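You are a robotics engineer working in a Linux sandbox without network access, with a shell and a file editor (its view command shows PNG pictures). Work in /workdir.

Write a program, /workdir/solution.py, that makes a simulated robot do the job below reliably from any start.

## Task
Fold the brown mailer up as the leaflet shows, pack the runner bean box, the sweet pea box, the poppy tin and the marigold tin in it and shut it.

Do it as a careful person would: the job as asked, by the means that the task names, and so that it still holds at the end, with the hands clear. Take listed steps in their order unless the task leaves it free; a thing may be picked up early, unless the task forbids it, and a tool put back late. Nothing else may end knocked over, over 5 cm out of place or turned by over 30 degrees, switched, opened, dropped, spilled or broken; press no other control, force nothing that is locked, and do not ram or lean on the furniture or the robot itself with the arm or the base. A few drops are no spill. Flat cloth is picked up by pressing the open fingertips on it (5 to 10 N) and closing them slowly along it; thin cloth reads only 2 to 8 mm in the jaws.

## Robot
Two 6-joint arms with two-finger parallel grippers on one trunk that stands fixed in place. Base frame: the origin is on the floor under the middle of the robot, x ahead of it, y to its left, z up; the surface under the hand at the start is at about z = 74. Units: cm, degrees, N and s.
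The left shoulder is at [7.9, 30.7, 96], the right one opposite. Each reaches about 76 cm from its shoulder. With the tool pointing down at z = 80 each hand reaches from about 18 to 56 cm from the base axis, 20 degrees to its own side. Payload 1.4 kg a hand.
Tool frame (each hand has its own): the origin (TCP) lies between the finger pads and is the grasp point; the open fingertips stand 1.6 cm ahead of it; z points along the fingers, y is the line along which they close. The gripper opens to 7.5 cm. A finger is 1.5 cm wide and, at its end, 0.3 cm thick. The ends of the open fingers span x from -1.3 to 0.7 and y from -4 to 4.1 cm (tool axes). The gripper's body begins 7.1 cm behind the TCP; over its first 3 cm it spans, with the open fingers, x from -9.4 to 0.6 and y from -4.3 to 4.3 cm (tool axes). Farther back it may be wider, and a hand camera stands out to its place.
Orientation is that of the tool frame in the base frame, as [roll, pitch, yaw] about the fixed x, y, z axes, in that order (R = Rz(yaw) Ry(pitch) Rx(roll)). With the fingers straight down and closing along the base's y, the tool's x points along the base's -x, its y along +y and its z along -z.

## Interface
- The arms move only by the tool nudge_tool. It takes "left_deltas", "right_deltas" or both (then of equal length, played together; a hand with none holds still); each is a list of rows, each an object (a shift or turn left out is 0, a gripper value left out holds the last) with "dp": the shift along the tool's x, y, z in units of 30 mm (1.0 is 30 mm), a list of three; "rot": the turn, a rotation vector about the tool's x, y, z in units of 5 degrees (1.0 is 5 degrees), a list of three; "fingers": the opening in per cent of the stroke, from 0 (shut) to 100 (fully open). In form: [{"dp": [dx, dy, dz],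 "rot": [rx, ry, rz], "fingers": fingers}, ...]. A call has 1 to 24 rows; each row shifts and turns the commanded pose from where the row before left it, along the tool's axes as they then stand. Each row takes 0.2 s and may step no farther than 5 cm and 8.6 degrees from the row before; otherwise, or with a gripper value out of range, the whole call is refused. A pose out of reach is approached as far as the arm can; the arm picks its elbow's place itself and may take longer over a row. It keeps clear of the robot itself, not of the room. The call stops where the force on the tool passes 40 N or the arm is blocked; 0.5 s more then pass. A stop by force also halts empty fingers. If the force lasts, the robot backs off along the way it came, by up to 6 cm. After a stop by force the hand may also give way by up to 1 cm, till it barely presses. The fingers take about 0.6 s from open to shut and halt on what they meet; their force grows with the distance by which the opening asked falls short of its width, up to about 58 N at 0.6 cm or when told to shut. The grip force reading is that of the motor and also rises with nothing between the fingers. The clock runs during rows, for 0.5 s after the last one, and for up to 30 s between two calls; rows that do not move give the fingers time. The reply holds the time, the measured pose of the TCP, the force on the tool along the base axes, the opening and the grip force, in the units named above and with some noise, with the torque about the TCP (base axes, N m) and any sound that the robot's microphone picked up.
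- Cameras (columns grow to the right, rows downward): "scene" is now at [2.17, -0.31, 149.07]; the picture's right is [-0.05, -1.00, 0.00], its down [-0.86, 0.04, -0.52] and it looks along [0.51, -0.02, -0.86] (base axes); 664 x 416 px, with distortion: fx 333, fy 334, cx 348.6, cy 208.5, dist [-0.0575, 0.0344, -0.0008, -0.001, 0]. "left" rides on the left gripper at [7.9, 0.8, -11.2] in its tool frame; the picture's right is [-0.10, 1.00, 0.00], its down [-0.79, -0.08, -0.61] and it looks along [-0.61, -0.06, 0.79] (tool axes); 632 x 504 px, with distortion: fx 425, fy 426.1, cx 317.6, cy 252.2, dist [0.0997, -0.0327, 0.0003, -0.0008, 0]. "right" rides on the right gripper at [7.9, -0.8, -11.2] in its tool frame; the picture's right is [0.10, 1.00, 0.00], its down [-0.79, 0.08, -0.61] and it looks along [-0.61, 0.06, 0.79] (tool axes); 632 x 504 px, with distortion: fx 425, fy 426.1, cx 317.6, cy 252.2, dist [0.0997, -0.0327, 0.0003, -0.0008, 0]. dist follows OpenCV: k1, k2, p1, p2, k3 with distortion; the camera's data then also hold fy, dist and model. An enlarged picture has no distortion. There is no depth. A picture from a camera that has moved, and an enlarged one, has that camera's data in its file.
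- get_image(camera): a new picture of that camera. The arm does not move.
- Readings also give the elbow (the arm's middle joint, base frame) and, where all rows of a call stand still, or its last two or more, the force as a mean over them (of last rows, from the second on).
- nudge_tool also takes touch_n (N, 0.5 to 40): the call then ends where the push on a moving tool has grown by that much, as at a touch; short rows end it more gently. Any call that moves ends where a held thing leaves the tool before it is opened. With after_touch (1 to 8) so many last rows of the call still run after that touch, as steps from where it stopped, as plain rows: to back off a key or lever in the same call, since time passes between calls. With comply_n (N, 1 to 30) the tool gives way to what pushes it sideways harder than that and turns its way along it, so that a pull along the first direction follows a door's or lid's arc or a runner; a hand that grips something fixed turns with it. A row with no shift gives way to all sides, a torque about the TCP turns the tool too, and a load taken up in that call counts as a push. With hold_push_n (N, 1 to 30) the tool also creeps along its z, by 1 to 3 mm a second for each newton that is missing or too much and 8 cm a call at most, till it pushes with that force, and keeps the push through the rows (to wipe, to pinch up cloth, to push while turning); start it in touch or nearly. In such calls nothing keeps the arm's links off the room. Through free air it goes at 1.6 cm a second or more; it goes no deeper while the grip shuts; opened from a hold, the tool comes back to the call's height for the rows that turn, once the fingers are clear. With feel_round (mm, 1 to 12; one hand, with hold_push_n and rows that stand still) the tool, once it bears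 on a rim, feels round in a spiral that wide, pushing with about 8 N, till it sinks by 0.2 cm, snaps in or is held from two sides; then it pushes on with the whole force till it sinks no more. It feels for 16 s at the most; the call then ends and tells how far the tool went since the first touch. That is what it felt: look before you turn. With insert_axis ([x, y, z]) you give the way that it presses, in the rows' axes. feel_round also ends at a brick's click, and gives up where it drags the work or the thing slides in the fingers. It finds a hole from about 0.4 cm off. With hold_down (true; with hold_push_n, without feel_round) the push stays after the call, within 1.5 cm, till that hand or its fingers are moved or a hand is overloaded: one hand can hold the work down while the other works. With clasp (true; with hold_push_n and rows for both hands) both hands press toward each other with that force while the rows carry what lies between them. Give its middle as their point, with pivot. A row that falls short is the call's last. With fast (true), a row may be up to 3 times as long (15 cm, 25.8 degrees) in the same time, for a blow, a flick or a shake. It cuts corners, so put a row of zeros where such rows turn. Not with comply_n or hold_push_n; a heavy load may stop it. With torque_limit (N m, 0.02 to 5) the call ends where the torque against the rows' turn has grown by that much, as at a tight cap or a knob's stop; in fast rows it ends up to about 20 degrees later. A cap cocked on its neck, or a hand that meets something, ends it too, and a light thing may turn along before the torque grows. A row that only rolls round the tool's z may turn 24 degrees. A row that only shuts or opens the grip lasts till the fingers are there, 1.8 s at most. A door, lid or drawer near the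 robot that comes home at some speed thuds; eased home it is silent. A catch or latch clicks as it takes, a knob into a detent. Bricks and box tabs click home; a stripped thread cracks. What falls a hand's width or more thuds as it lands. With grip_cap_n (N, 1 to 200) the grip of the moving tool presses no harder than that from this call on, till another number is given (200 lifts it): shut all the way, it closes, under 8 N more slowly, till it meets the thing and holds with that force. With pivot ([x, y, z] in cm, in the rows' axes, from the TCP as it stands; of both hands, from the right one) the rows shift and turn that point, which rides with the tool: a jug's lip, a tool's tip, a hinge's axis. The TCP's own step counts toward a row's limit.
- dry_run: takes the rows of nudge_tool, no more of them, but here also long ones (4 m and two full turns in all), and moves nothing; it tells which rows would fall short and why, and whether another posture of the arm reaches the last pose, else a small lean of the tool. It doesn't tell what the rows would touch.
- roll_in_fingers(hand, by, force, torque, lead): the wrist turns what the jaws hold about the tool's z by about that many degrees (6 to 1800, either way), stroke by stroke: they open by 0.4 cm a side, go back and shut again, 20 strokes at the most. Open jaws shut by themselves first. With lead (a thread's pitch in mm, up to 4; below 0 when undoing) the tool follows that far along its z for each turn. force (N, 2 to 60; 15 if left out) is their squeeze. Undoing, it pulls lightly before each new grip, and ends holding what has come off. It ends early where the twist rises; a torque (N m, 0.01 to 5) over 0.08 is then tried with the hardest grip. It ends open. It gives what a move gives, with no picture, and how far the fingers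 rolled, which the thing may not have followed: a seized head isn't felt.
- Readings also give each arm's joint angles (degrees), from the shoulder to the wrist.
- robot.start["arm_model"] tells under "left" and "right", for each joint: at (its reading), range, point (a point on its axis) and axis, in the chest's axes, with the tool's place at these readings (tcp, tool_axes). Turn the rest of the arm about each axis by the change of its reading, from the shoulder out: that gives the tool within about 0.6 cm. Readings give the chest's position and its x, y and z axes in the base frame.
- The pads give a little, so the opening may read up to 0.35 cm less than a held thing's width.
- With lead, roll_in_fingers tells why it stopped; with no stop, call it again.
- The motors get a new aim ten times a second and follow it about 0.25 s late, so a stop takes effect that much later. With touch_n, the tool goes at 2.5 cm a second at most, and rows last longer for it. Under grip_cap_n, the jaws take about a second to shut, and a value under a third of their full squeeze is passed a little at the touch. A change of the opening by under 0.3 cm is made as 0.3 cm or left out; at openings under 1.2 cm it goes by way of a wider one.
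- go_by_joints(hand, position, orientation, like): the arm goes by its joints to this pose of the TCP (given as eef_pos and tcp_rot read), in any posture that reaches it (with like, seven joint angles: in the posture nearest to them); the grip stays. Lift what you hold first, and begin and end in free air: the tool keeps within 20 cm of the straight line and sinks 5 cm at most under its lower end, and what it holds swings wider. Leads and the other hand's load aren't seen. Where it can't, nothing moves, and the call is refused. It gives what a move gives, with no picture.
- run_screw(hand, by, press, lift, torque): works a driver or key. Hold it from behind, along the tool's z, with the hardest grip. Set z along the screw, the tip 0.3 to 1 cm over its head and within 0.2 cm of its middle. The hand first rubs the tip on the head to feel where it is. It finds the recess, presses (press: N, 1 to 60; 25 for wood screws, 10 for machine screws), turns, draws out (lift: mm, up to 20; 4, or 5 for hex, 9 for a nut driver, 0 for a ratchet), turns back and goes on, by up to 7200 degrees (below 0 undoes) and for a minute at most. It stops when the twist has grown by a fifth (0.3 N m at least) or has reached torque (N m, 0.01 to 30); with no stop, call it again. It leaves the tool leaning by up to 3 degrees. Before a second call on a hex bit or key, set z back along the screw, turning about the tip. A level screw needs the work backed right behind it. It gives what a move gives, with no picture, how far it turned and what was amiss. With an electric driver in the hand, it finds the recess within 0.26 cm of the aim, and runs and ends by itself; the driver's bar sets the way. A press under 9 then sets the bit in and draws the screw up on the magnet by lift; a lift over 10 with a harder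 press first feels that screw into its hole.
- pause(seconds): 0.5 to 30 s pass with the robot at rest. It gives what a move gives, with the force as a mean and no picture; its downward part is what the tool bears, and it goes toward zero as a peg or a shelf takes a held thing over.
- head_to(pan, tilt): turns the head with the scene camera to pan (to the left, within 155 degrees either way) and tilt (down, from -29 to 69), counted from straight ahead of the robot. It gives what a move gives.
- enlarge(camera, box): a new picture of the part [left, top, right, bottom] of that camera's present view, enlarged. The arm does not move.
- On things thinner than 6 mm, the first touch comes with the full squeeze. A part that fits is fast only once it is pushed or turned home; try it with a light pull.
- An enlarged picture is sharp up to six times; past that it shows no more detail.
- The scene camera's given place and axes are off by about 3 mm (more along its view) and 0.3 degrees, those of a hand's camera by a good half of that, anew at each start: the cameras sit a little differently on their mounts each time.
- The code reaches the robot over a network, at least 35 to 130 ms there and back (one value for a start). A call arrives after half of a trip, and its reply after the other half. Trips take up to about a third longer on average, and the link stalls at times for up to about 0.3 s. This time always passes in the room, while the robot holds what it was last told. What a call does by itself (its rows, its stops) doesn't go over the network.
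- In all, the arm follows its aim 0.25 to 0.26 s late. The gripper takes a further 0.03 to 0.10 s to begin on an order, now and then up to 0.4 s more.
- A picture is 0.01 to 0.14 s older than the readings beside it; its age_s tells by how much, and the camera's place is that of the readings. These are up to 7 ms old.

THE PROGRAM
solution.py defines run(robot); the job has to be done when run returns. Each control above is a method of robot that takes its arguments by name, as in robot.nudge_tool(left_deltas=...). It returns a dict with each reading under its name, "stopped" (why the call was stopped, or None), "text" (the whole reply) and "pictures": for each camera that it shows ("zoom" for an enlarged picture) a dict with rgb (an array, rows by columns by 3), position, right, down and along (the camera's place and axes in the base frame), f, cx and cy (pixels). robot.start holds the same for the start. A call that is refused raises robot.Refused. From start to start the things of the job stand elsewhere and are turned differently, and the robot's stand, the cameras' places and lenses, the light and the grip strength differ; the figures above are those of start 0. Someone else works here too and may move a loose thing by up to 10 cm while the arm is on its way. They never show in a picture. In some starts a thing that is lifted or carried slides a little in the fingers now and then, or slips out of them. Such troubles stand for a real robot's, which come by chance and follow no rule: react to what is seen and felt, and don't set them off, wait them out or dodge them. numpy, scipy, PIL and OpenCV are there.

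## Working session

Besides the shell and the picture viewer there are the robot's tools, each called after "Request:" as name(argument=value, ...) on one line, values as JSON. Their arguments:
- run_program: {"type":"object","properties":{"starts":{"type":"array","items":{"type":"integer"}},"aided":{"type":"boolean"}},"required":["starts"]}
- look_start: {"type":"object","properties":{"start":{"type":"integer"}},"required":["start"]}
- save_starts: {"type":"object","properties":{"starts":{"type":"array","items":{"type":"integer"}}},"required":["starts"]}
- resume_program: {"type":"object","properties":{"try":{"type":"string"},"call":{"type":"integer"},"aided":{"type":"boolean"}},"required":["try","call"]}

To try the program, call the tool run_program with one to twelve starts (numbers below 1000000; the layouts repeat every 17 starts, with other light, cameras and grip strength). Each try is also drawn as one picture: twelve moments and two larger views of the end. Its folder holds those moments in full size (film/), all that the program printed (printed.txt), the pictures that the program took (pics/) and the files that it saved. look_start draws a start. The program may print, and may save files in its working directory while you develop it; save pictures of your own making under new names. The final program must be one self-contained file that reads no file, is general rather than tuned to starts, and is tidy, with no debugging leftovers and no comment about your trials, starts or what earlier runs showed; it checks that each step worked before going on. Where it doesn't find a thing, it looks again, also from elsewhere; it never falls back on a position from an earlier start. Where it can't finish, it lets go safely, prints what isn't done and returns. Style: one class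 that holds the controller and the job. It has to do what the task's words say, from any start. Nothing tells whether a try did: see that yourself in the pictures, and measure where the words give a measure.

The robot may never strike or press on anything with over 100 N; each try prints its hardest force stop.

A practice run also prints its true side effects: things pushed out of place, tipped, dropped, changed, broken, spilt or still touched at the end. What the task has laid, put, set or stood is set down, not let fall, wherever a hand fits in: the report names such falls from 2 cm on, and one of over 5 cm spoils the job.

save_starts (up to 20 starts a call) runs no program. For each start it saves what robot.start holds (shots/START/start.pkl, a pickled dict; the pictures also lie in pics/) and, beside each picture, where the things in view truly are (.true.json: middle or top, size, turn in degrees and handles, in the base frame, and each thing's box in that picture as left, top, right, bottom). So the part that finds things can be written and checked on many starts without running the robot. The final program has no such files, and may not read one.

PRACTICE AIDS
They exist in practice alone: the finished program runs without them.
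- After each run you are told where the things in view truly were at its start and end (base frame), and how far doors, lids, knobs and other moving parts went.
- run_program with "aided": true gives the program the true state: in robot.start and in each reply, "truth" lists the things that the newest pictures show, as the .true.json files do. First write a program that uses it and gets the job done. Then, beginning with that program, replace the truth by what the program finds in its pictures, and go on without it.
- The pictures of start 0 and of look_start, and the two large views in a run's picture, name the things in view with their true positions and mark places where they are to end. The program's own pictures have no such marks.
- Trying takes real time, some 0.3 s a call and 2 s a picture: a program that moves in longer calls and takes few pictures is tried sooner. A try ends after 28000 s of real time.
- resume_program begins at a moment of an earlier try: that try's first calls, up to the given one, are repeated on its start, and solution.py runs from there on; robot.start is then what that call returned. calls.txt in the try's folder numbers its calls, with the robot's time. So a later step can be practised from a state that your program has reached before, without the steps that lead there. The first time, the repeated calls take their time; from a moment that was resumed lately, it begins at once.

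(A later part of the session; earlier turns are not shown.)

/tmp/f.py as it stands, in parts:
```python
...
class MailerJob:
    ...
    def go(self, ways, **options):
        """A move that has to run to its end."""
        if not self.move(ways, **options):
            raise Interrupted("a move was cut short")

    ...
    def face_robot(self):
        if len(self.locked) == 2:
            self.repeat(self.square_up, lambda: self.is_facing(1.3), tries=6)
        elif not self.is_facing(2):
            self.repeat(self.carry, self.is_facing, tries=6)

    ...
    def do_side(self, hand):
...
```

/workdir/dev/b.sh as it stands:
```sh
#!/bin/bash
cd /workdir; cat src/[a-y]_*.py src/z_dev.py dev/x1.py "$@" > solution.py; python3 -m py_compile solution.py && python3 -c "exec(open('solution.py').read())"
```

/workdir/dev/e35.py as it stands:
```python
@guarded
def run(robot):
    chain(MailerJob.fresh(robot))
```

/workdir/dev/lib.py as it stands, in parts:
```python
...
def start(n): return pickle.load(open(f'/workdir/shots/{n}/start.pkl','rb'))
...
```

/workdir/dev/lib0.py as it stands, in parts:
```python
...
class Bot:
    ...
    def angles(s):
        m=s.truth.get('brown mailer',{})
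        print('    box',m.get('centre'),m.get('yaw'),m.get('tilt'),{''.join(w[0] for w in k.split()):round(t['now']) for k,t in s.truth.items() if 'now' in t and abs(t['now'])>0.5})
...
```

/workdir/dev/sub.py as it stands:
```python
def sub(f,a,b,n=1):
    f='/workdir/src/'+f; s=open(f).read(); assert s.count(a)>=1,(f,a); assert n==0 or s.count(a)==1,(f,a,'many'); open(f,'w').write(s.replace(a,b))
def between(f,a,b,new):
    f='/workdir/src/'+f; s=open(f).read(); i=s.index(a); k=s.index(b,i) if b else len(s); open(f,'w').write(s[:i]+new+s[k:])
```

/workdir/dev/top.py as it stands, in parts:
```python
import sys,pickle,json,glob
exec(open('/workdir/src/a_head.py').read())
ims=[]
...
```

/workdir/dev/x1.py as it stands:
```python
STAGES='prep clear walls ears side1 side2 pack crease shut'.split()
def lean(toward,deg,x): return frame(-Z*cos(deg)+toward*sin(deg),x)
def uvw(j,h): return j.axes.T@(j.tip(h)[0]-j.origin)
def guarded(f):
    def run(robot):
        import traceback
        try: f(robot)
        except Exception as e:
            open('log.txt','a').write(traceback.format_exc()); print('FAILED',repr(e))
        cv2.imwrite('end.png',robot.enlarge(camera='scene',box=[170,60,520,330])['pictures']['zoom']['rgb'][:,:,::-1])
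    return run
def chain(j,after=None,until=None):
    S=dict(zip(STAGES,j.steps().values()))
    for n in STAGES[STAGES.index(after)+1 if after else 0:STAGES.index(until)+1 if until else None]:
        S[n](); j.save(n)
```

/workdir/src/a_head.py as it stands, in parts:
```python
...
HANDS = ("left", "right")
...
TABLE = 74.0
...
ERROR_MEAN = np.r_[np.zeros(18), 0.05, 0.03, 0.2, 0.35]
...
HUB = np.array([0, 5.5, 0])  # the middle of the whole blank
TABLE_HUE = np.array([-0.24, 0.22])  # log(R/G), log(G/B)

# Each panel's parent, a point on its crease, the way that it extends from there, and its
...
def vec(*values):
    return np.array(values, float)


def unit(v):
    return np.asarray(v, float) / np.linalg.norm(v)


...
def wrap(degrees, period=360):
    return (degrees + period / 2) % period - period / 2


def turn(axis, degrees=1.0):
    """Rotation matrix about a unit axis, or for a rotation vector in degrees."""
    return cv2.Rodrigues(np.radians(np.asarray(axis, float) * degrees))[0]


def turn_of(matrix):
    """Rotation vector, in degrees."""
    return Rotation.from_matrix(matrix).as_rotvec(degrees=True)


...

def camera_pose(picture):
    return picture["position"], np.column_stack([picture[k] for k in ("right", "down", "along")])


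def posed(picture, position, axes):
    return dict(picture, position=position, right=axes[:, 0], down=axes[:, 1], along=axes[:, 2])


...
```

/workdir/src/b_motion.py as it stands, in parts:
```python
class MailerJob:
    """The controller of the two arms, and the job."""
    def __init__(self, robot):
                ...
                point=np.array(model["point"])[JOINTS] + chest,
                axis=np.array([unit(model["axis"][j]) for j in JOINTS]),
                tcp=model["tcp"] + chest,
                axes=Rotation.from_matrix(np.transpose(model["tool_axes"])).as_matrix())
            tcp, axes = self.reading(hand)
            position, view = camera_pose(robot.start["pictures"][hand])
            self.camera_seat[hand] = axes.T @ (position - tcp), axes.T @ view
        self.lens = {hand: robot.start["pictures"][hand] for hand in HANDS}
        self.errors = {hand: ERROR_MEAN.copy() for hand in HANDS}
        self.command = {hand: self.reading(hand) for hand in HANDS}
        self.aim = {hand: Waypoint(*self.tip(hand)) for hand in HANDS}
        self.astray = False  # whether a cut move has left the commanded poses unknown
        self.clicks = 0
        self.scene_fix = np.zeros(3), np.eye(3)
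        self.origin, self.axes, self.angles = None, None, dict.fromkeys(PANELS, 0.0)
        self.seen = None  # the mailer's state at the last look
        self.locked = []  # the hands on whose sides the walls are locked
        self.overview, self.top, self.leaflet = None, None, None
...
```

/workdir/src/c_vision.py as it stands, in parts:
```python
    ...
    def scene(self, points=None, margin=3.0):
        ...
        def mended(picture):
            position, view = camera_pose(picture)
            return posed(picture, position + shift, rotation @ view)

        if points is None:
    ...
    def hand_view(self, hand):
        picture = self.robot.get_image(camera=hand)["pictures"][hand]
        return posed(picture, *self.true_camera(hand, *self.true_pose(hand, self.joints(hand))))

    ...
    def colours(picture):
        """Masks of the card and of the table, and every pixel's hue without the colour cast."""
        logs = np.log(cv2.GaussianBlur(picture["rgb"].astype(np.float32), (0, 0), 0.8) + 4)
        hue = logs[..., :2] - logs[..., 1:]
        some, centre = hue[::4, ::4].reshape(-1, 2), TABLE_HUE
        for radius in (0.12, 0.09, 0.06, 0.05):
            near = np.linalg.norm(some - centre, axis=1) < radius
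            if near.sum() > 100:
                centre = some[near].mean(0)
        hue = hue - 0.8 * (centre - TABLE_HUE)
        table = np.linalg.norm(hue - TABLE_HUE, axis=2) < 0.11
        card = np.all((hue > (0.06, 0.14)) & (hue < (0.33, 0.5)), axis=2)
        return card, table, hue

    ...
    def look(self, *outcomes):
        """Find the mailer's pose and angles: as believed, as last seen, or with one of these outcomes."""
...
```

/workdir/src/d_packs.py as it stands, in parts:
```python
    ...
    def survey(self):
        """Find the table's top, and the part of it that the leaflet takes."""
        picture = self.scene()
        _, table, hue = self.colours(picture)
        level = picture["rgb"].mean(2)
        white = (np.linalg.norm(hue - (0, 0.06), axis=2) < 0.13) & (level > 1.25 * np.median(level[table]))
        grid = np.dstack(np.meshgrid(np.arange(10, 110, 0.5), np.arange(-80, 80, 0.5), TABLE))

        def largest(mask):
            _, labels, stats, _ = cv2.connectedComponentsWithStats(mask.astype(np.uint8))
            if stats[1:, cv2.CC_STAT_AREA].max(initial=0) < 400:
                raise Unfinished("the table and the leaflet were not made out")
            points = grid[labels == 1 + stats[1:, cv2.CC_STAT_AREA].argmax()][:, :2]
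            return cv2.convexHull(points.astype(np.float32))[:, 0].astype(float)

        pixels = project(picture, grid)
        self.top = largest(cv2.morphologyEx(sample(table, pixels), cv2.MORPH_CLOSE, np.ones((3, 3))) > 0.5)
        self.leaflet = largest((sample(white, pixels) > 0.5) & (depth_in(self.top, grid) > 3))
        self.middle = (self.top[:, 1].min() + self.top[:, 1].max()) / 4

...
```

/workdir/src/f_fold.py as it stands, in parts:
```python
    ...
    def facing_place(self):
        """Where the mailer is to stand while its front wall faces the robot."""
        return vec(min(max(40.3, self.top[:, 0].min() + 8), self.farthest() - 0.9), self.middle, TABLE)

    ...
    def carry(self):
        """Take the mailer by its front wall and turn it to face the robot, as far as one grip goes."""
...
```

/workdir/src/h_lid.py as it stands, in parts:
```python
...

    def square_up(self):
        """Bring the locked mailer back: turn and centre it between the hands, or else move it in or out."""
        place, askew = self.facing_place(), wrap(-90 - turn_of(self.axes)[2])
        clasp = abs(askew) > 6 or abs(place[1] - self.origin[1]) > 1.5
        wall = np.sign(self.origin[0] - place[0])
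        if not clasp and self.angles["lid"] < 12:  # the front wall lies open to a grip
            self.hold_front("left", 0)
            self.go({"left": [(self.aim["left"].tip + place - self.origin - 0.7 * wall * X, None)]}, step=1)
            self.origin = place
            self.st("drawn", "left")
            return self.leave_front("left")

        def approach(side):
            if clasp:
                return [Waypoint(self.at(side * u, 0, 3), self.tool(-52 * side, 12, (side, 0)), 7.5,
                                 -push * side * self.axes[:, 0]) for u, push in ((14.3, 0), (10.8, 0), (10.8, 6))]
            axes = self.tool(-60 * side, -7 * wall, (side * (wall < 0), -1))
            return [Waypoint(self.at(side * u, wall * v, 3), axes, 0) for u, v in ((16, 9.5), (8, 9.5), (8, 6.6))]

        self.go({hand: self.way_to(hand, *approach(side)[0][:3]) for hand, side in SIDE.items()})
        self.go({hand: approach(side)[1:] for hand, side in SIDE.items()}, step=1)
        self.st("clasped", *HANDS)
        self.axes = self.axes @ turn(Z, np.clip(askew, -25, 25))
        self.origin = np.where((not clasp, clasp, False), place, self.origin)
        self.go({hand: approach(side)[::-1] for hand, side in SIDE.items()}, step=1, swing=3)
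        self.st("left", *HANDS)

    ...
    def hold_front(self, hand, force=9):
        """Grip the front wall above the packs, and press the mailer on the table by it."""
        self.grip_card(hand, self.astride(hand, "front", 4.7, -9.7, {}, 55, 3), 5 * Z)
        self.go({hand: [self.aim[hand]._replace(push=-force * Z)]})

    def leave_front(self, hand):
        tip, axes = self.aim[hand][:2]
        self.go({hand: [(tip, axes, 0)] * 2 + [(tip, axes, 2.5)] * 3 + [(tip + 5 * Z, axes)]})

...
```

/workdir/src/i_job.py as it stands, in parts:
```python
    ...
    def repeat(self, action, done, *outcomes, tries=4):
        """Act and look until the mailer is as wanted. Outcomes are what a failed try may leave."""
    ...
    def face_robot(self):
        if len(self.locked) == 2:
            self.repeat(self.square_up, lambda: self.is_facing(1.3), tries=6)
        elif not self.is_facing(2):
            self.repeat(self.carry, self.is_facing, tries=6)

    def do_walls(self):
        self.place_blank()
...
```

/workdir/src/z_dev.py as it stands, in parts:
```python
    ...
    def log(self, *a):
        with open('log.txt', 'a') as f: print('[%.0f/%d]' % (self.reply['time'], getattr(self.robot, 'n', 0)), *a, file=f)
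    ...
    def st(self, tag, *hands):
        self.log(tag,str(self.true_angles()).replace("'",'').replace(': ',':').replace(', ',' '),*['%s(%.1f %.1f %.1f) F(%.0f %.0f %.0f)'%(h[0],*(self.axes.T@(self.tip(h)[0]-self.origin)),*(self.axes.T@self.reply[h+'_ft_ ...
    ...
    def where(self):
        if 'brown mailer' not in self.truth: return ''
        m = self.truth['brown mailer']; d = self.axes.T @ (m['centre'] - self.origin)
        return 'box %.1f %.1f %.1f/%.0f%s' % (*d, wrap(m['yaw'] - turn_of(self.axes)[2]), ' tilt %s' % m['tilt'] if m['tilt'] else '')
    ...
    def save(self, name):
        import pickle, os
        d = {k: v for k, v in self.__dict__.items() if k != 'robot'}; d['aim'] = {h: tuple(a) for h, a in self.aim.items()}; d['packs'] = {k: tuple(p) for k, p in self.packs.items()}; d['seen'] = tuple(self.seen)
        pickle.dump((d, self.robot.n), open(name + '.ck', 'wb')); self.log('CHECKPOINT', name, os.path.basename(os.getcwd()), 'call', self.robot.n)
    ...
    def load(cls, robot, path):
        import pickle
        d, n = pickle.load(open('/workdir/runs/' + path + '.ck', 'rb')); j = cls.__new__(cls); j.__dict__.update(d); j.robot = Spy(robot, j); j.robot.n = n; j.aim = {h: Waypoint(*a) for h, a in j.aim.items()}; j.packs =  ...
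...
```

Request:
save_starts(starts=[1060,1061,1062,1063,1064,1065,1066,1067,1068,1069,1070,1071,1072,1073,1074,1075,1076,1077,1078,1079])

```text
shots/1060: start.pkl, pics/000_scene.true.json, pics/000_right.true.json, pics/000_left.true.json
shots/1061: start.pkl, pics/000_scene.true.json, pics/000_right.true.json, pics/000_left.true.json
shots/1062: start.pkl, pics/000_scene.true.json, pics/000_right.true.json, pics/000_left.true.json
shots/1063: start.pkl, pics/000_scene.true.json, pics/000_right.true.json, pics/000_left.true.json
shots/1064: start.pkl, pics/000_scene.true.json, pics/000_right.true.json, pics/000_left.true.json
shots/1065: start.pkl, pics/000_scene.true.json, pics/000_right.true.json, pics/000_left.true.json
shots/1066: start.pkl, pics/000_scene.true.json, pics/000_right.true.json, pics/000_left.true.json
shots/1067: start.pkl, pics/000_scene.true.json, pics/000_right.true.json, pics/000_left.true.json
shots/1068: start.pkl, pics/000_scene.true.json, pics/000_right.true.json, pics/000_left.true.json
shots/1069: start.pkl, pics/000_scene.true.json, pics/000_right.true.json, pics/000_left.true.json
shots/1070: start.pkl, pics/000_scene.true.json, pics/000_right.true.json, pics/000_left.true.json
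shots/1071: start.pkl, pics/000_scene.true.json, pics/000_right.true.json, pics/000_left.true.json
shots/1072: start.pkl, pics/000_scene.true.json, pics/000_right.true.json, pics/000_left.true.json
shots/1073: start.pkl, pics/000_scene.true.json, pics/000_right.true.json, pics/000_left.true.json
shots/1074: start.pkl, pics/000_scene.true.json, pics/000_right.true.json, pics/000_left.true.json
shots/1075: start.pkl, pics/000_scene.true.json, pics/000_right.true.json, pics/000_left.true.json
shots/1076: start.pkl, pics/000_scene.true.json, pics/000_right.true.json, pics/000_left.true.json
shots/1077: start.pkl, pics/000_scene.true.json, pics/000_right.true.json, pics/000_left.true.json
shots/1078: start.pkl, pics/000_scene.true.json, pics/000_right.true.json, pics/000_left.true.json
shots/1079: start.pkl, pics/000_scene.true.json, pics/000_right.true.json, pics/000_left.true.json
```

Request:
save_starts(starts=[1080,1081,1082,1083,1084,1085,1086,1087,1088,1089,1090,1091,1092,1093,1094,1095,1096,1097,1098,1099])

```text
shots/1080: start.pkl, pics/000_scene.true.json, pics/000_right.true.json, pics/000_left.true.json
shots/1081: start.pkl, pics/000_scene.true.json, pics/000_right.true.json, pics/000_left.true.json
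shots/1082: start.pkl, pics/000_scene.true.json, pics/000_right.true.json, pics/000_left.true.json
shots/1083: start.pkl, pics/000_scene.true.json, pics/000_right.true.json, pics/000_left.true.json
shots/1084: start.pkl, pics/000_scene.true.json, pics/000_right.true.json, pics/000_left.true.json
shots/1085: start.pkl, pics/000_scene.true.json, pics/000_right.true.json, pics/000_left.true.json
shots/1086: start.pkl, pics/000_scene.true.json, pics/000_right.true.json, pics/000_left.true.json
shots/1087: start.pkl, pics/000_scene.true.json, pics/000_right.true.json, pics/000_left.true.json
shots/1088: start.pkl, pics/000_scene.true.json, pics/000_right.true.json, pics/000_left.true.json
shots/1089: start.pkl, pics/000_scene.true.json, pics/000_right.true.json, pics/000_left.true.json
shots/1090: start.pkl, pics/000_scene.true.json, pics/000_right.true.json, pics/000_left.true.json
shots/1091: start.pkl, pics/000_scene.true.json, pics/000_right.true.json, pics/000_left.true.json
shots/1092: start.pkl, pics/000_scene.true.json, pics/000_right.true.json, pics/000_left.true.json
shots/1093: start.pkl, pics/000_scene.true.json, pics/000_right.true.json, pics/000_left.true.json
shots/1094: start.pkl, pics/000_scene.true.json, pics/000_right.true.json, pics/000_left.true.json
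shots/1095: start.pkl, pics/000_scene.true.json, pics/000_right.true.json, pics/000_left.true.json
shots/1096: start.pkl, pics/000_scene.true.json, pics/000_right.true.json, pics/000_left.true.json
shots/1097: start.pkl, pics/000_scene.true.json, pics/000_right.true.json, pics/000_left.true.json
shots/1098: start.pkl, pics/000_scene.true.json, pics/000_right.true.json, pics/000_left.true.json
shots/1099: start.pkl, pics/000_scene.true.json, pics/000_right.true.json, pics/000_left.true.json
```

```bash
cd /workdir && cat > dev/hue2.py <<'E'
import cv2,numpy as np,glob,sys,pickle
np.set_printoptions(precision=2,suppress=True,linewidth=200)
T,C,G=np.array([(-0.24,0.22),(0.16,0.27),(0.01,0.02)])
def hues(rgb):
    logs=np.log(cv2.GaussianBlur(rgb.astype(np.float32),(0,0),.8)+4); return logs[...,:2]-logs[...,1:]
def cast(rgb):
    h=hues(rgb)
    H=cv2.GaussianBlur(np.histogram2d(*h.reshape(-1,2).T,bins=100,range=[(-1,1)]*2)[0],(0,0),1.5)
    s=sum(np.sqrt(np.roll(H,-np.round(50*p).astype(int),(0,1))) for p in (T,C,G))
    i=np.array(np.unravel_index(s.argmax(),s.shape)); best=s.max(); cv2.circle(s,(int(i[1]),int(i[0])),6,0,-1)
    return i/50-.99,s.max()/best
if __name__=='__main__':
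    D={}
    for d in sorted(glob.glob('runs/*_start*'))+sorted(glob.glob('shots/*')):
        s=int(d.split('start')[-1].split('/')[-1])
        if s not in D and glob.glob(d+'/pics/000_scene.png') and glob.glob(d+'/pics/000_left.png'): D[s]=d
    R=[]
    for s,d in D.items():
        for cam in ('scene','left','right'):
            rgb=cv2.imread(d+'/pics/000_%s.png'%cam)[...,::-1]; c,amb=cast(rgb); h=hues(rgb)-c
            card=np.linalg.norm(h-C,axis=2)<.12; tab=np.linalg.norm(h-T,axis=2)<.08
            g=rgb[...,1].astype(np.float32); noise=np.median(np.abs(g-cv2.GaussianBlur(g,(0,0),1.5))[tab]) if tab.any() else 0
            R.append((s,cam,c,amb,np.median(g[tab]) if tab.any() else 0,(rgb.max(2)>250).mean(),noise,tab.mean(),d))
    pickle.dump(R,open('/tmp/R.pkl','wb')); print(len(D))
    def show(tag,key,n=8):
        print(tag)
        for r in sorted(R,key=key)[:n]: print('  ',r[0],r[1],r[2],'amb %.2f level %.0f sat %.2f noise %.1f table %.2f'%r[3:8])
    show('cast',lambda r:-np.linalg.norm(r[2]),16); show('amb',lambda r:-r[3]); show('dark',lambda r:r[4],5); show('bright',lambda r:-r[4],5); show('sat',lambda r:-r[5],4); show('noise',lambda r:-r[6],4)
    for cam in ('scene','left','right'): a=np.array([r[2] for r in R if r[1]==cam]); print(cam,a.mean(0),a.std(0))
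E
python3 dev/hue2.py
```

```text
186
cast
   303 right [-0.21 -0.13] amb 0.38 level 140 sat 0.01 noise 0.6 table 0.28
   1011 right [0.15 0.09] amb 0.36 level 149 sat 0.16 noise 0.6 table 0.29
   1021 scene [0.11 0.09] amb 0.51 level 112 sat 0.03 noise 0.7 table 0.20
   55 left [-0.11 -0.09] amb 0.37 level 154 sat 0.03 noise 1.3 table 0.32
   1097 left [-0.09 -0.11] amb 0.37 level 135 sat 0.01 noise 1.3 table 0.30
   1024 left [0.01 0.13] amb 0.40 level 153 sat 0.01 noise 1.2 table 0.36
   1022 scene [-0.07 -0.11] amb 0.47 level 112 sat 0.03 noise 0.7 table 0.21
   1052 scene [0.09 0.09] amb 0.57 level 100 sat 0.00 noise 1.3 table 0.16
   1085 left [-0.09 -0.09] amb 0.53 level 133 sat 0.00 noise 0.5 table 0.50
   1087 right [-0.09 -0.09] amb 0.39 level 137 sat 0.00 noise 0.9 table 0.30
   128 right [-0.05 -0.11] amb 0.40 level 129 sat 0.02 noise 1.0 table 0.22
   210 right [0.09 0.07] amb 0.40 level 156 sat 0.01 noise 0.8 table 0.37
   1005 right [0.09 0.07] amb 0.35 level 117 sat 0.01 noise 0.8 table 0.28
   1052 right [0.09 0.07] amb 0.55 level 131 sat 0.00 noise 1.2 table 0.55
   1061 scene [0.09 0.07] amb 0.56 level 117 sat 0.05 noise 1.4 table 0.13
   128 scene [-0.03 -0.11] amb 0.54 level 119 sat 0.03 noise 0.8 table 0.15
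amb
   1092 scene [-0.03 -0.03] amb 0.64 level 120 sat 0.00 noise 0.9 table 0.10
   301 scene [-0.01 -0.01] amb 0.64 level 130 sat 0.03 noise 0.9 table 0.07
   306 scene [-0.01 -0.01] amb 0.63 level 124 sat 0.04 noise 1.0 table 0.07
   130 scene [ 0.01 -0.03] amb 0.63 level 128 sat 0.03 noise 1.2 table 0.08
   1029 scene [0.01 0.03] amb 0.63 level 125 sat 0.03 noise 0.8 table 0.08
   57 scene [0.01 0.01] amb 0.62 level 118 sat 0.04 noise 0.9 table 0.08
   1075 scene [-0.01 -0.01] amb 0.62 level 146 sat 0.15 noise 0.9 table 0.10
   1015 scene [-0.01 -0.03] amb 0.62 level 123 sat 0.03 noise 0.8 table 0.09
dark
   1084 scene [ 0.01 -0.03] amb 0.62 level 72 sat 0.00 noise 0.8 table 0.10
   1020 scene [0.03 0.01] amb 0.58 level 82 sat 0.00 noise 0.6 table 0.10
   14 scene [0.03 0.01] amb 0.56 level 85 sat 0.00 noise 0.9 table 0.14
   1046 scene [ 0.01 -0.03] amb 0.56 level 95 sat 0.00 noise 0.7 table 0.15
   1063 left [-0.03 -0.05] amb 0.37 level 95 sat 0.00 noise 0.5 table 0.25
bright
   1054 left [ 0.01 -0.01] amb 0.56 level 197 sat 0.05 noise 0.7 table 0.46
   59 left [-0.01 -0.05] amb 0.54 level 188 sat 0.02 noise 1.0 table 0.49
   1058 left [ 0.01 -0.01] amb 0.41 level 188 sat 0.12 noise 0.8 table 0.38
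   6 left [-0.01 -0.03] amb 0.42 level 186 sat 0.02 noise 0.7 table 0.42
   1087 left [-0.05 -0.07] amb 0.36 level 184 sat 0.12 noise 1.3 table 0.32
sat
   1012 right [ 0.03 -0.01] amb 0.47 level 172 sat 0.31 noise 0.7 table 0.25
   301 left [ 0.01 -0.03] amb 0.39 level 166 sat 0.23 noise 0.8 table 0.25
   1047 scene [-0.05 -0.07] amb 0.62 level 148 sat 0.20 noise 1.8 table 0.08
   15 scene [0.05 0.07] amb 0.53 level 127 sat 0.19 noise 1.1 table 0.16
noise
   112 scene [ 0.05 -0.01] amb 0.61 level 144 sat 0.14 noise 1.9 table 0.08
   28 scene [0.01 0.01] amb 0.56 level 130 sat 0.03 noise 1.9 table 0.12
   109 scene [-0.03 -0.03] amb 0.58 level 133 sat 0.05 noise 1.9 table 0.12
   1047 scene [-0.05 -0.07] amb 0.62 level 148 sat 0.20 noise 1.8 table 0.08
scene [ 0.01 -0.01] [0.03 0.04]
left [ 0.01 -0.02] [0.04 0.04]
right [ 0.01 -0.02] [0.04 0.04]
```

```bash
cd /workdir && python3 - <<'E'
exec(open('/workdir/dev/sub.py').read())
sub('a_head.py','''TABLE_HUE = np.array([-0.24, 0.22])  # log(R/G), log(G/B)
''','''TABLE_HUE, CARD_HUE, GREY_HUE = np.array([(-0.24, 0.22), (0.16, 0.27), (0.01, 0.02)])  # log(R/G), log(G/B)
''')
sub('a_head.py','''def camera_pose(picture):''','''def hues(picture):
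    logs = np.log(cv2.GaussianBlur(picture["rgb"].astype(np.float32), (0, 0), 0.8) + 4)
    return logs[..., :2] - logs[..., 1:]


def colour_cast(picture):
    """The shift of hue at which a picture best shows the table, the card and the grey robot."""
    counts = np.histogram2d(*hues(picture).reshape(-1, 2).T, bins=100, range=[(-1, 1)] * 2)[0]
    counts = np.sqrt(cv2.GaussianBlur(counts, (0, 0), 1.5))
    fit = sum(np.roll(counts, -np.round(50 * hue).astype(int), (0, 1)) for hue in (TABLE_HUE, CARD_HUE, GREY_HUE))
    return vec(*np.unravel_index(fit.argmax(), fit.shape)) / 50 - 0.99


def camera_pose(picture):''')
sub('b_motion.py','''        self.errors = {hand: ERROR_MEAN.copy() for hand in HANDS}
''','''        self.cast = {camera: colour_cast(picture) for camera, picture in robot.start["pictures"].items()}
        self.errors = {hand: ERROR_MEAN.copy() for hand in HANDS}
''')
sub('c_vision.py','''            return posed(picture, position + shift, rotation @ view)
''','''            return posed(dict(picture, cast=self.cast["scene"]), position + shift, rotation @ view)
''')
sub('c_vision.py','''        picture = self.robot.get_image(camera=hand)["pictures"][hand]
''','''        picture = dict(self.robot.get_image(camera=hand)["pictures"][hand], cast=self.cast[hand])
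''')
sub('c_vision.py','''        logs = np.log(cv2.GaussianBlur(picture["rgb"].astype(np.float32), (0, 0), 0.8) + 4)
        hue = logs[..., :2] - logs[..., 1:]
        some, centre = hue[::4, ::4].reshape(-1, 2), TABLE_HUE
        for radius in (0.12, 0.09, 0.06, 0.05):
''','''        hue = hues(picture)
        some, centre = hue[::4, ::4].reshape(-1, 2), TABLE_HUE + picture["cast"]
        for radius in (0.09, 0.06, 0.05):
''')
E
cat > dev/hue3.py <<'E'
import pickle,sys
exec(open('/workdir/solution.py').read())
R=pickle.load(open('/tmp/R.pkl','rb')); D={(r[0],r[1]):r[-1] for r in R}
ims=[]
for a in sys.argv[1:]:
    s,cam=a.split(':'); rgb=cv2.imread(D[int(s),cam]+'/pics/000_%s.png'%cam)[...,::-1].copy()
    p=dict(rgb=rgb); p['cast']=colour_cast(p); card,table,hue=MailerJob.colours(p)
    level=rgb.mean(2); white=(np.linalg.norm(hue-(0,0.06),axis=2)<0.13)&(level>1.25*np.median(level[table]))
    m=np.zeros_like(rgb); m[card]=(200,140,40); m[table]=(0,110,0); m[white]=255
    ims.append(np.vstack([cv2.resize(x,(330,230),interpolation=cv2.INTER_AREA) for x in (rgb,m)]))
n=len(ims)//2
cv2.imwrite('/tmp/m.png',np.vstack([np.hstack(ims[:n]),np.hstack(ims[n:])])[...,::-1])
E
dev/b.sh dev/e35.py; python3 dev/hue3.py 303:right 1011:right 1012:right 1024:left 1054:left 1021:scene 1022:scene 1047:scene 1084:scene 1075:scene
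```

```text
(no output)
```

View /tmp/m.png

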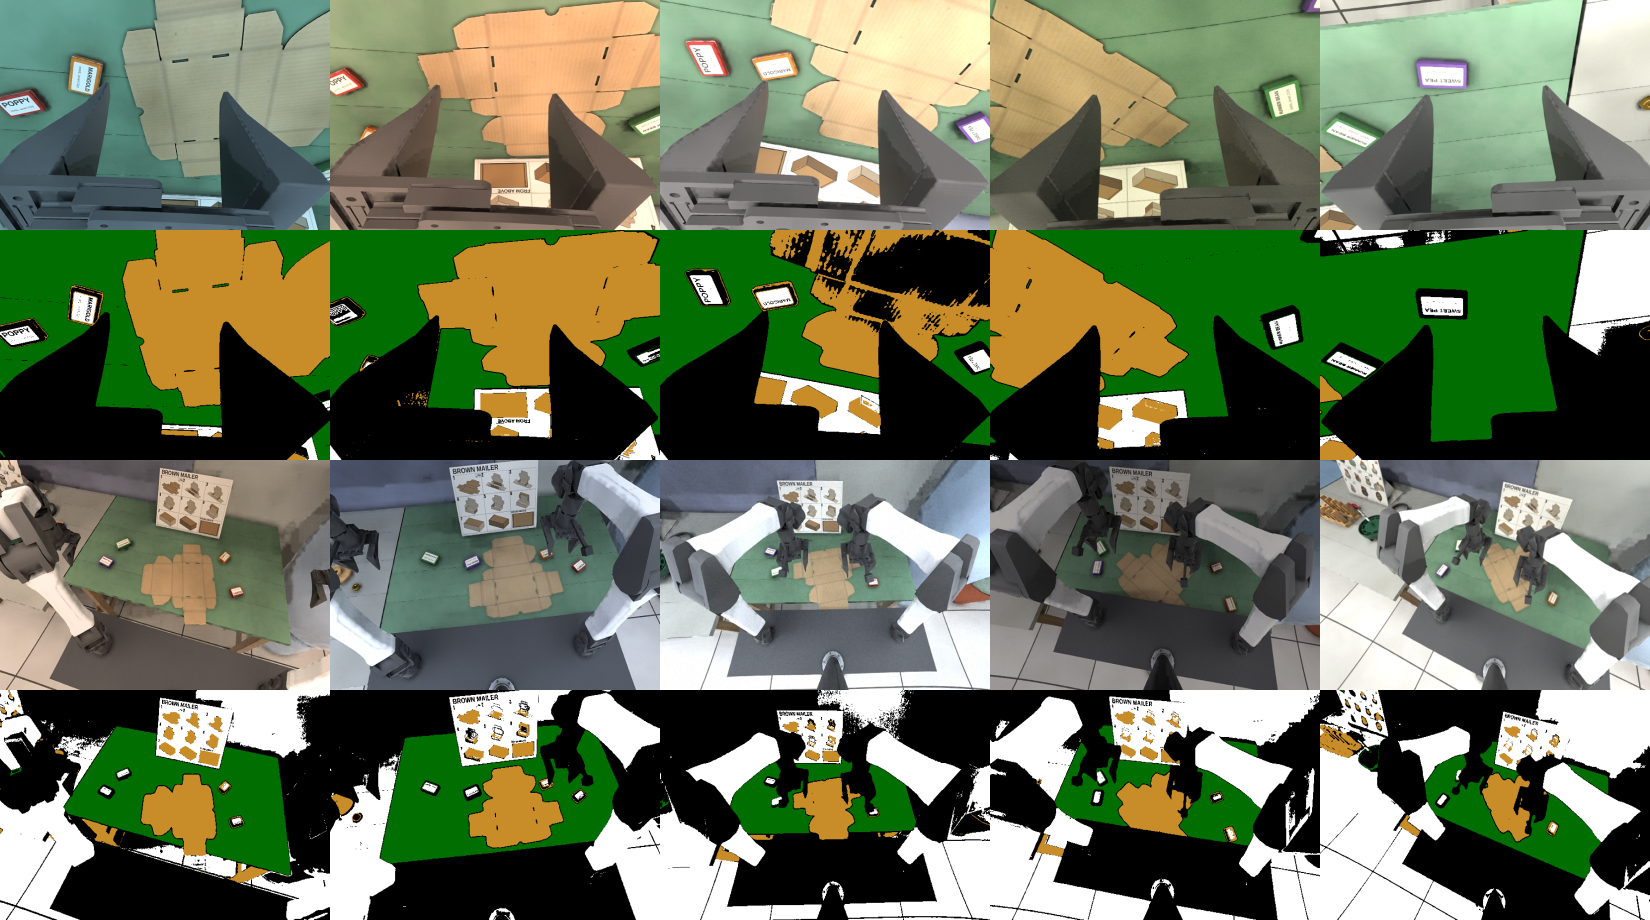

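```bash
cd /workdir && python3 - <<'E'
exec(open('/workdir/dev/sub.py').read())
sub('c_vision.py','''        card = np.all((hue > (0.06, 0.14)) & (hue < (0.33, 0.5)), axis=2)
''','''        least = np.where(picture["rgb"][..., :1] > 248, (-0.12, 0.14), (0.06, 0.14))  # red may be overexposed
        card = np.all((hue > least) & (hue < (0.33, 0.5)), axis=2)
''')
sub('d_packs.py','''        white = (np.linalg.norm(hue - (0, 0.06), axis=2) < 0.13) & (level > 1.25 * np.median(level[table]))
''','''        pale = (np.linalg.norm(hue - (0, 0.06), axis=2) < 0.13) | (level > 245)
        white = pale & (level > 1.25 * np.median(level[table]))
''')
sub('h_lid.py','''        if not clasp and self.angles["lid"] < 12:  # the front wall lies open to a grip
            self.hold_front("left", 0)
            self.go({"left": [(self.aim["left"].tip + place - self.origin - 0.7 * wall * X, None)]}, step=1)
            self.origin = place
            self.st("drawn", "left")
            return self.leave_front("left")

''','''        if not clasp and self.angles["lid"] < 12:
            return self.drag()

''')
sub('h_lid.py','''    def square_up(self):''','''    def drag(self):
        """Grip the front wall from over a locked side, and drag the mailer back to its place."""
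        hand, place = self.locked[-1], self.facing_place()
        swing = turn(Z, np.clip(wrap(-90 - turn_of(self.axes)[2]), -20, 20))
        self.hold_front(hand, 0)
        tip, axes = self.aim[hand][:2]
        beyond = place + 0.7 * unit(place - self.origin)
        self.go({hand: [(beyond + swing @ (tip - self.origin), swing @ axes)]}, step=1, swing=3)
        self.origin, self.axes = place, swing @ self.axes
        self.st("dragged", hand)
        self.leave_front(hand)

    def square_up(self):''')
sub('i_job.py','''            self.repeat(self.carry, self.is_facing, tries=6)

    def do_walls''','''            self.repeat(self.drag if self.locked else self.carry, self.is_facing, tries=6)

    def do_walls''')
E
dev/b.sh dev/e35.py; python3 dev/hue3.py 303:right 1011:right 1012:right 301:left 1058:left 1087:left 15:scene 1047:scene 112:scene 1075:scene; grep CHECK runs/108_start200/log.txt; grep -n -E " 63[3-4]\.[0-9] s| 53[3-4]\.[0-9] s" runs/108_start200/calls.txt
```

```text
[176/126] CHECKPOINT clear 108_start200 call 126
[337/167] CHECKPOINT walls 108_start200 call 167
[534/214] CHECKPOINT ears 108_start200 call 214
[634/256] CHECKPOINT side1 108_start200 call 256
[708/290] CHECKPOINT side2 108_start200 call 290
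[828/358] CHECKPOINT pack 108_start200 call 358
[1008/402] CHECKPOINT crease 108_start200 call 402
[1075/432] CHECKPOINT shut 108_start200 call 432
237:237 534.3 s nudge_tool
238:238 534.4 s enlarge
279:279 633.5 s nudge_tool
280:280 633.6 s enlarge
```

View /tmp/m.png

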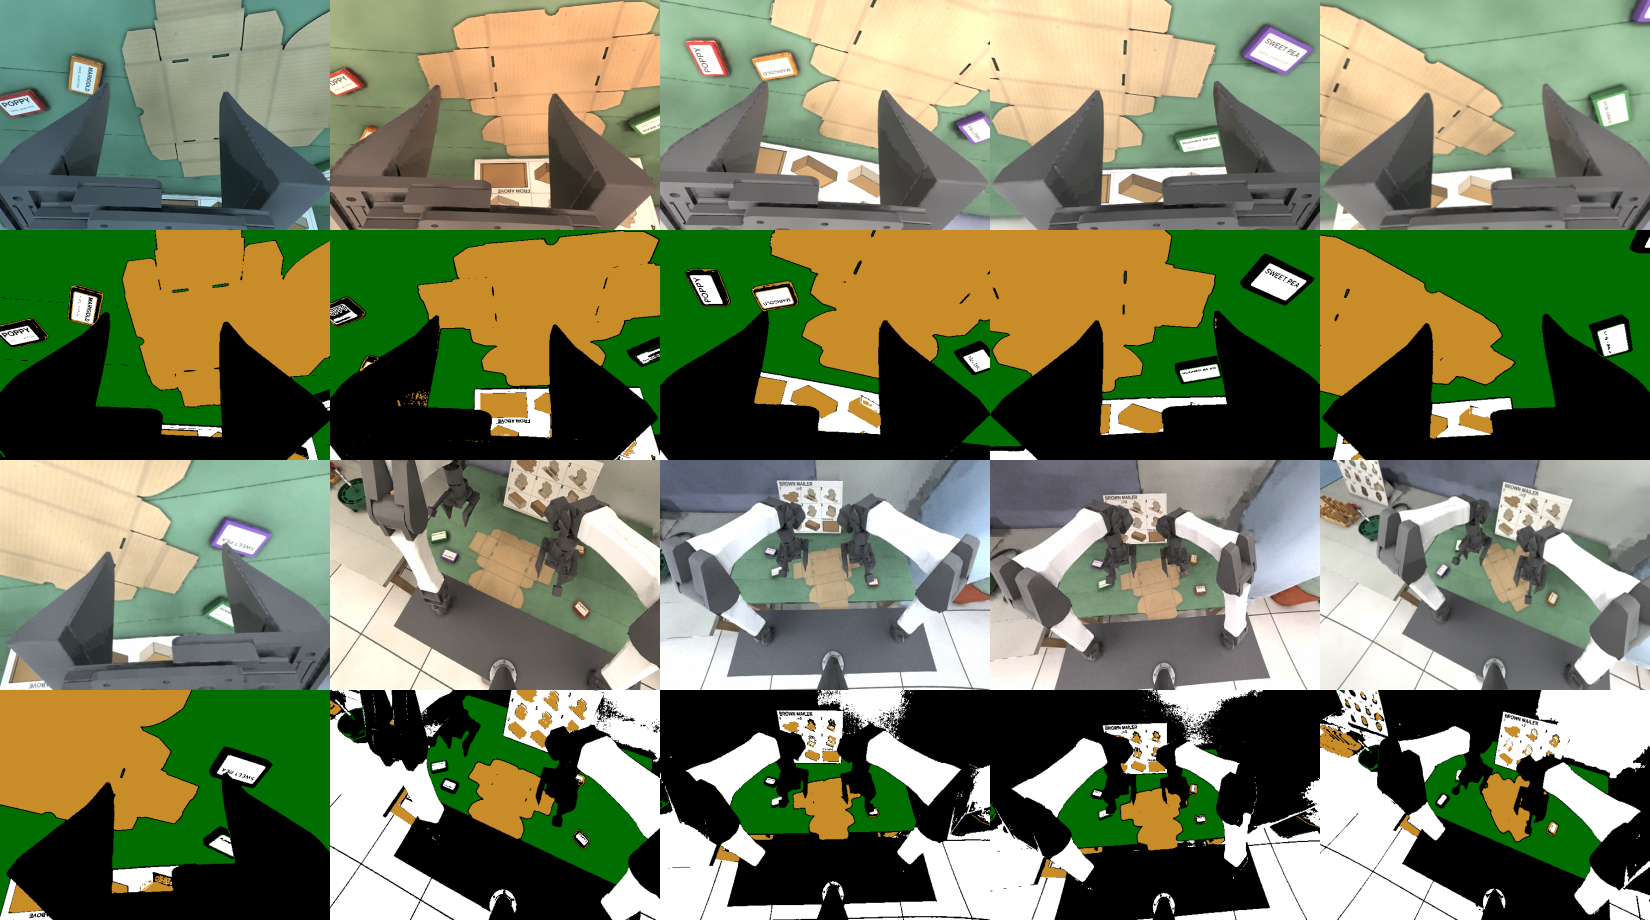

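```bash
cd /workdir && cat > dev/e56.py <<'E'
def displace(j,hand,x,y,yaw):
    j.log('DEV displace',x,y,yaw)
    place=vec(x,y,TABLE); swing=turn(Z,wrap(yaw-turn_of(j.axes)[2]))
    j.hold_front(hand,0); tip,axes=j.aim[hand][:2]
    j.go({hand:[(place+swing@(tip-j.origin),swing@axes)]},step=1,swing=3)
    j.origin,j.axes=place,swing@j.axes; j.leave_front(hand); j.look(); j.log('DEV back')
@guarded
def run(robot):
    j=MailerJob.load(robot,'108_start200/ears'); j.reply=robot.start; j.cast={c:np.zeros(2) for c in ('scene',*HANDS)}
    def far(x,y,yaw):
        j.log('DEV carry'); j.facing_place=lambda: vec(x,y,TABLE); j.carry(); j.look(); del j.facing_place; j.log('DEV back')
    far(42,4,-90); j.face_robot()
    far(36,9,-90); j.face_robot()
    j.do_side('right'); j.save('side1')
    for pose in ((41.5,4,-90),(43,-4,-106),(35,10,-74)):
        displace(j,'right',*pose); j.face_robot()
    j.do_side('left'); j.save('side2')
E
dev/b.sh dev/e56.py
```

```text
(no output)
```

Request:
resume_program(try="108_start200", call=238, aided=true)

```text
start 200: the program ran to its end; ended at 883 s after 145 calls; force stops 0; side effects: none; picture: runs/118_start200/film.png
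truly, at the start (base frame, cm): brown mailer middle [27.0, 11.5, 74.1], turned -123.0 degrees; runner bean box middle [42.6, 44.3, 75.0], turned -136.0 degrees; brown mailer inside top [27.3, 11.3, 74.3], turned -123.0 degrees; sweet pea box middle [31.2, 42.4, 74.9], turned -174.0 degrees; poppy tin middle [41.3, -24.1, 74.8], turned -62.0 degrees; marigold tin middle [23.2, -31.4, 74.8], turned -159.0 degrees; brown mailer right back ear middle [27.4, -3.3, 74.1], turned to 0.0 degrees (shut 90.0, open 0.0); brown mailer right outer wall middle [19.9, 0.6, 74.1], turned to -0.0 degrees (shut 90.0, open 0.0); brown mailer right wall top middle [18.1, -2.1, 74.1], turned to 0.0 degrees (shut 90.0, open 0.0); brown mailer right lid wing middle [35.2, -7.1, 74.1], turned to 0.0 degrees (shut 90.0, open 0.0); brown mailer right inner wall middle [16.4, -4.8, 74.1], turned to 0.0 degrees (shut 90.0, open 0.0); brown mailer back wall middle [34.2, 6.8, 74.1], turned to -0.0 degrees (shut 90.0, open 0.0); brown mailer left front ear middle [26.6, 26.4, 74.1], turned to -0.0 degrees (shut 90.0, open 0.0); brown mailer left wall top middle [35.8, 25.1, 74.1], turned to 0.0 degrees (shut 90.0, open 0.0); brown mailer left inner wall middle [37.6, 27.8, 74.1], turned to 0.0 degrees (shut 90.0, open 0.0); brown mailer left outer wall middle [34.1, 22.4, 74.1], turned to -0.0 degrees (shut 90.0, open 0.0)
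truly, at the end (base frame, cm): brown mailer middle [39.0, 4.4, 74.1], turned -90.0 degrees; runner bean box middle [42.6, 44.3, 75.0], turned -136.0 degrees; brown mailer inside top [39.4, 4.4, 74.3], turned -90.0 degrees; sweet pea box middle [34.1, 54.7, 74.9], turned -139.0 degrees; poppy tin middle [37.5, -43.0, 74.8], turned -23.0 degrees; marigold tin middle [51.1, -42.9, 74.8], turned -106.0 degrees; brown mailer left lid wing middle [44.9, 15.4, 85.5], turned to 0.7 degrees (shut 90.0, open 0.0); brown mailer left wall top middle [39.0, 14.1, 80.0], turned to 82.4 degrees (shut 90.0, open 0.0); brown mailer left front ear middle [35.8, 14.1, 76.9], turned to 90.0 degrees (shut 90.0, open 0.0); brown mailer left outer wall middle [39.0, 14.5, 77.1], turned to 89.6 degrees (shut 90.0, open 0.0); brown mailer left inner wall middle [39.0, 13.7, 77.2], turned to 96.8 degrees (shut 90.0, open 0.0); brown mailer left back ear middle [42.2, 14.1, 76.9], turned to 89.9 degrees (shut 90.0, open 0.0)
truly, parts that move: brown mailer right back ear turns from 90 (shut) to 0 (open) degrees: 0 at the start, -23.5 to 154.3 on the way, 89.5 at the end; brown mailer right outer wall turns from 90 (shut) to 0 (open) degrees: -0 at the start, -0 to 90.5 on the way, 89.6 at the end; brown mailer right wall top turns from 90 (shut) to 0 (open) degrees: 0 at the start, 0 to 98.1 on the way, 82.3 at the end; brown mailer right lid wing turns from 90 (shut) to 0 (open) degrees: 0 at the start, 0 to 0.6 on the way, 0.5 at the end; brown mailer right inner wall turns from 90 (shut) to 0 (open) degrees: 0 at the start, -0.1 to 109.8 on the way, 96.9 at the end; brown mailer back wall turns from 90 (shut) to 0 (open) degrees: -0 at the start, -0 to 146.1 on the way, 89.3 at the end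; brown mailer left front ear turns from 90 (shut) to 0 (open) degrees: -0 at the start, -14.4 to 168.7 on the way, 90 at the end; brown mailer left wall top turns from 90 (shut) to 0 (open) degrees: 0 at the start, 0 to 98.9 on the way, 82.4 at the end
```

```bash
cd /workdir && grep -E "LOOK|DEV|!!|INTERR|pressed|carry|dragged|gripped|CHECK|Error|Unfin" runs/113_start200/log.txt | grep -v "held thing" | cut -c1-200
```

```text
grep: runs/113_start200/log.txt: No such file or directory
```

```bash
cd /workdir && grep -E "LOOK|DEV|!!|INTERR|pressed|carry|dragged|gripped|CHECK|Error|Unfin" runs/118_start200/log.txt | grep -v "held thing" | cut -c1-190
```

```text
[534/214] DEV carry
[534/214] carry left 9
[552/220] LOOK7 41.7 4.0/-90 front:76 back:69 lfe:101 lbe:96 rfe:99 rbe:96 rw:6 mis 0.000 | err 0.4 0.2/1 
[552/220] DEV back
[552/220] carry left 9
[572/226] LOOK8 39.4 3.9/-90 front:76 back:70 lfe:102 lbe:96 rfe:98 rbe:100 mis 0.000 | err 0.4 0.2/-0 
[572/226] DEV carry
[572/226] carry left 9
[592/232] LOOK9 36.2 8.9/-90 front:74 back:70 lfe:102 lbe:96 rfe:98 rbe:96 mis 0.000 | err 0.3 0.2/-0 
[592/232] DEV back
[592/232] carry left 9
[612/238] LOOK10 39.2 4.1/-90 front:74 back:70 lfe:103 lbe:96 rfe:97 rbe:93 mis 0.000 | err 0.2 0.2/-0 
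[686/275] LOOK11 38.8 3.9/-90 front:88 back:86 lfe:103 lbe:98 rfe:96 rbe:91 ro:90 mis 0.000 | err 0.2 0.2/0 
[702/277] pressed gap 0.00 grip 38 o89.5 t82.3 i96.9 f88 b88 (9.8 -0.1 6.2) Fz -1 CLICKCLICK
[707/280] LOOK12 38.9 3.9/-90 front:89 back:90 lfe:103 lbe:97 mis 0.000 | err 0.4 0.2/0 
[707/280] CHECKPOINT side1 118_start200 call 280
[707/280] DEV displace 41.5 4 -90
[715/282] gripped 0.25 {lfe:101} r(4.8 -5.6 4.3) F(-0 -1 1) box -0.2 0.0 0.2/-0
[723/287] LOOK13 41.3 4.3/-90 front:89 back:90 lfe:104 lbe:97 mis 0.000 | err 0.2 0.2/0 
[723/287] DEV back
[730/289] gripped 0.25 {lfe:101} r(4.6 -5.7 4.3) F(-0 0 0) box -0.2 -0.1 0.2/-0
[732/291] dragged {lfe:101} r(4.7 -6.0 4.4) F(0 1 2) box -0.2 -0.4 0.3/0 tilt 1
[738/294] LOOK14 38.9 3.6/-90 front:89 back:90 lfe:103 lbe:98 mis 0.000 | err 0.3 0.2/0 
[738/294] DEV displace 43 -4 -106
[745/296] gripped 0.25 {lfe:101} r(4.7 -5.5 4.4) F(-0 -1 1) box -0.3 0.1 0.2/-0
[755/301] LOOK15 43.0 -3.2/-105 front:89 back:90 lfe:103 lbe:97 mis 0.000 | err 0.2 0.3/0 
[755/301] DEV back
[762/303] gripped 0.25 {lfe:101} r(4.6 -5.6 4.3) F(-0 0 1) box -0.2 -0.1 0.2/-0
[765/305] dragged {lfe:101} r(4.2 -5.8 4.3) F(0 -0 3) box -0.6 -0.1 0.2/-1
[772/308] LOOK16 39.1 4.1/-91 front:89 back:90 lfe:104 lbe:97 mis 0.000 | err 0.3 0.3/0 
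[772/308] DEV displace 35 10 -74
[779/310] gripped 0.25 {lfe:101 lbe:96} r(4.7 -5.3 4.4) F(-0 1 -0) box -0.2 0.2 0.2/-0
[788/315] LOOK17 35.6 9.8/-75 front:89 back:90 lfe:103 lbe:96 mis 0.000 | err 0.3 0.0/0 
[788/315] DEV back
[796/317] gripped 0.25 {lfe:101 lbe:96} r(4.6 -5.5 4.5) F(0 -0 1) box -0.3 0.2 0.2/-0
[798/319] dragged {lfe:101 lbe:96} r(4.7 -5.2 4.6) F(-0 1 -0) box -0.5 0.1 0.4/1 tilt 1
[804/322] LOOK18 39.4 3.9/-89 front:89 back:90 lfe:103 lbe:96 mis 0.000 | err 0.3 0.2/0 
[864/353] LOOK19 39.1 4.1/-90 front:89 back:90 lfe:104 lbe:98 lo:90 lt:86 li:93 mis 0.000 | err 0.3 0.2/0 lfe:90 lt:80 li:99 lbe:90
[877/355] pressed gap 0.00 grip 38 o89.6 t82.4 i96.8 f89 b89 (-9.7 0.2 6.2) Fz 0 CLICKCLICK
[882/358] LOOK20 39.1 4.1/-90 front:89 back:90 mis 0.000 | err 0.3 0.1/0 
[882/358] CHECKPOINT side2 118_start200 call 358
```

```bash
cd /workdir
python3 dev/final.py; cp solution.py bak/final_119.py; cp -r src bak/src_119; dev/b.sh dev/e35.py
```

```text
unused globals/methods ['run']
unused attrs set() unknown attrs set()
1957 lines; long: []
```

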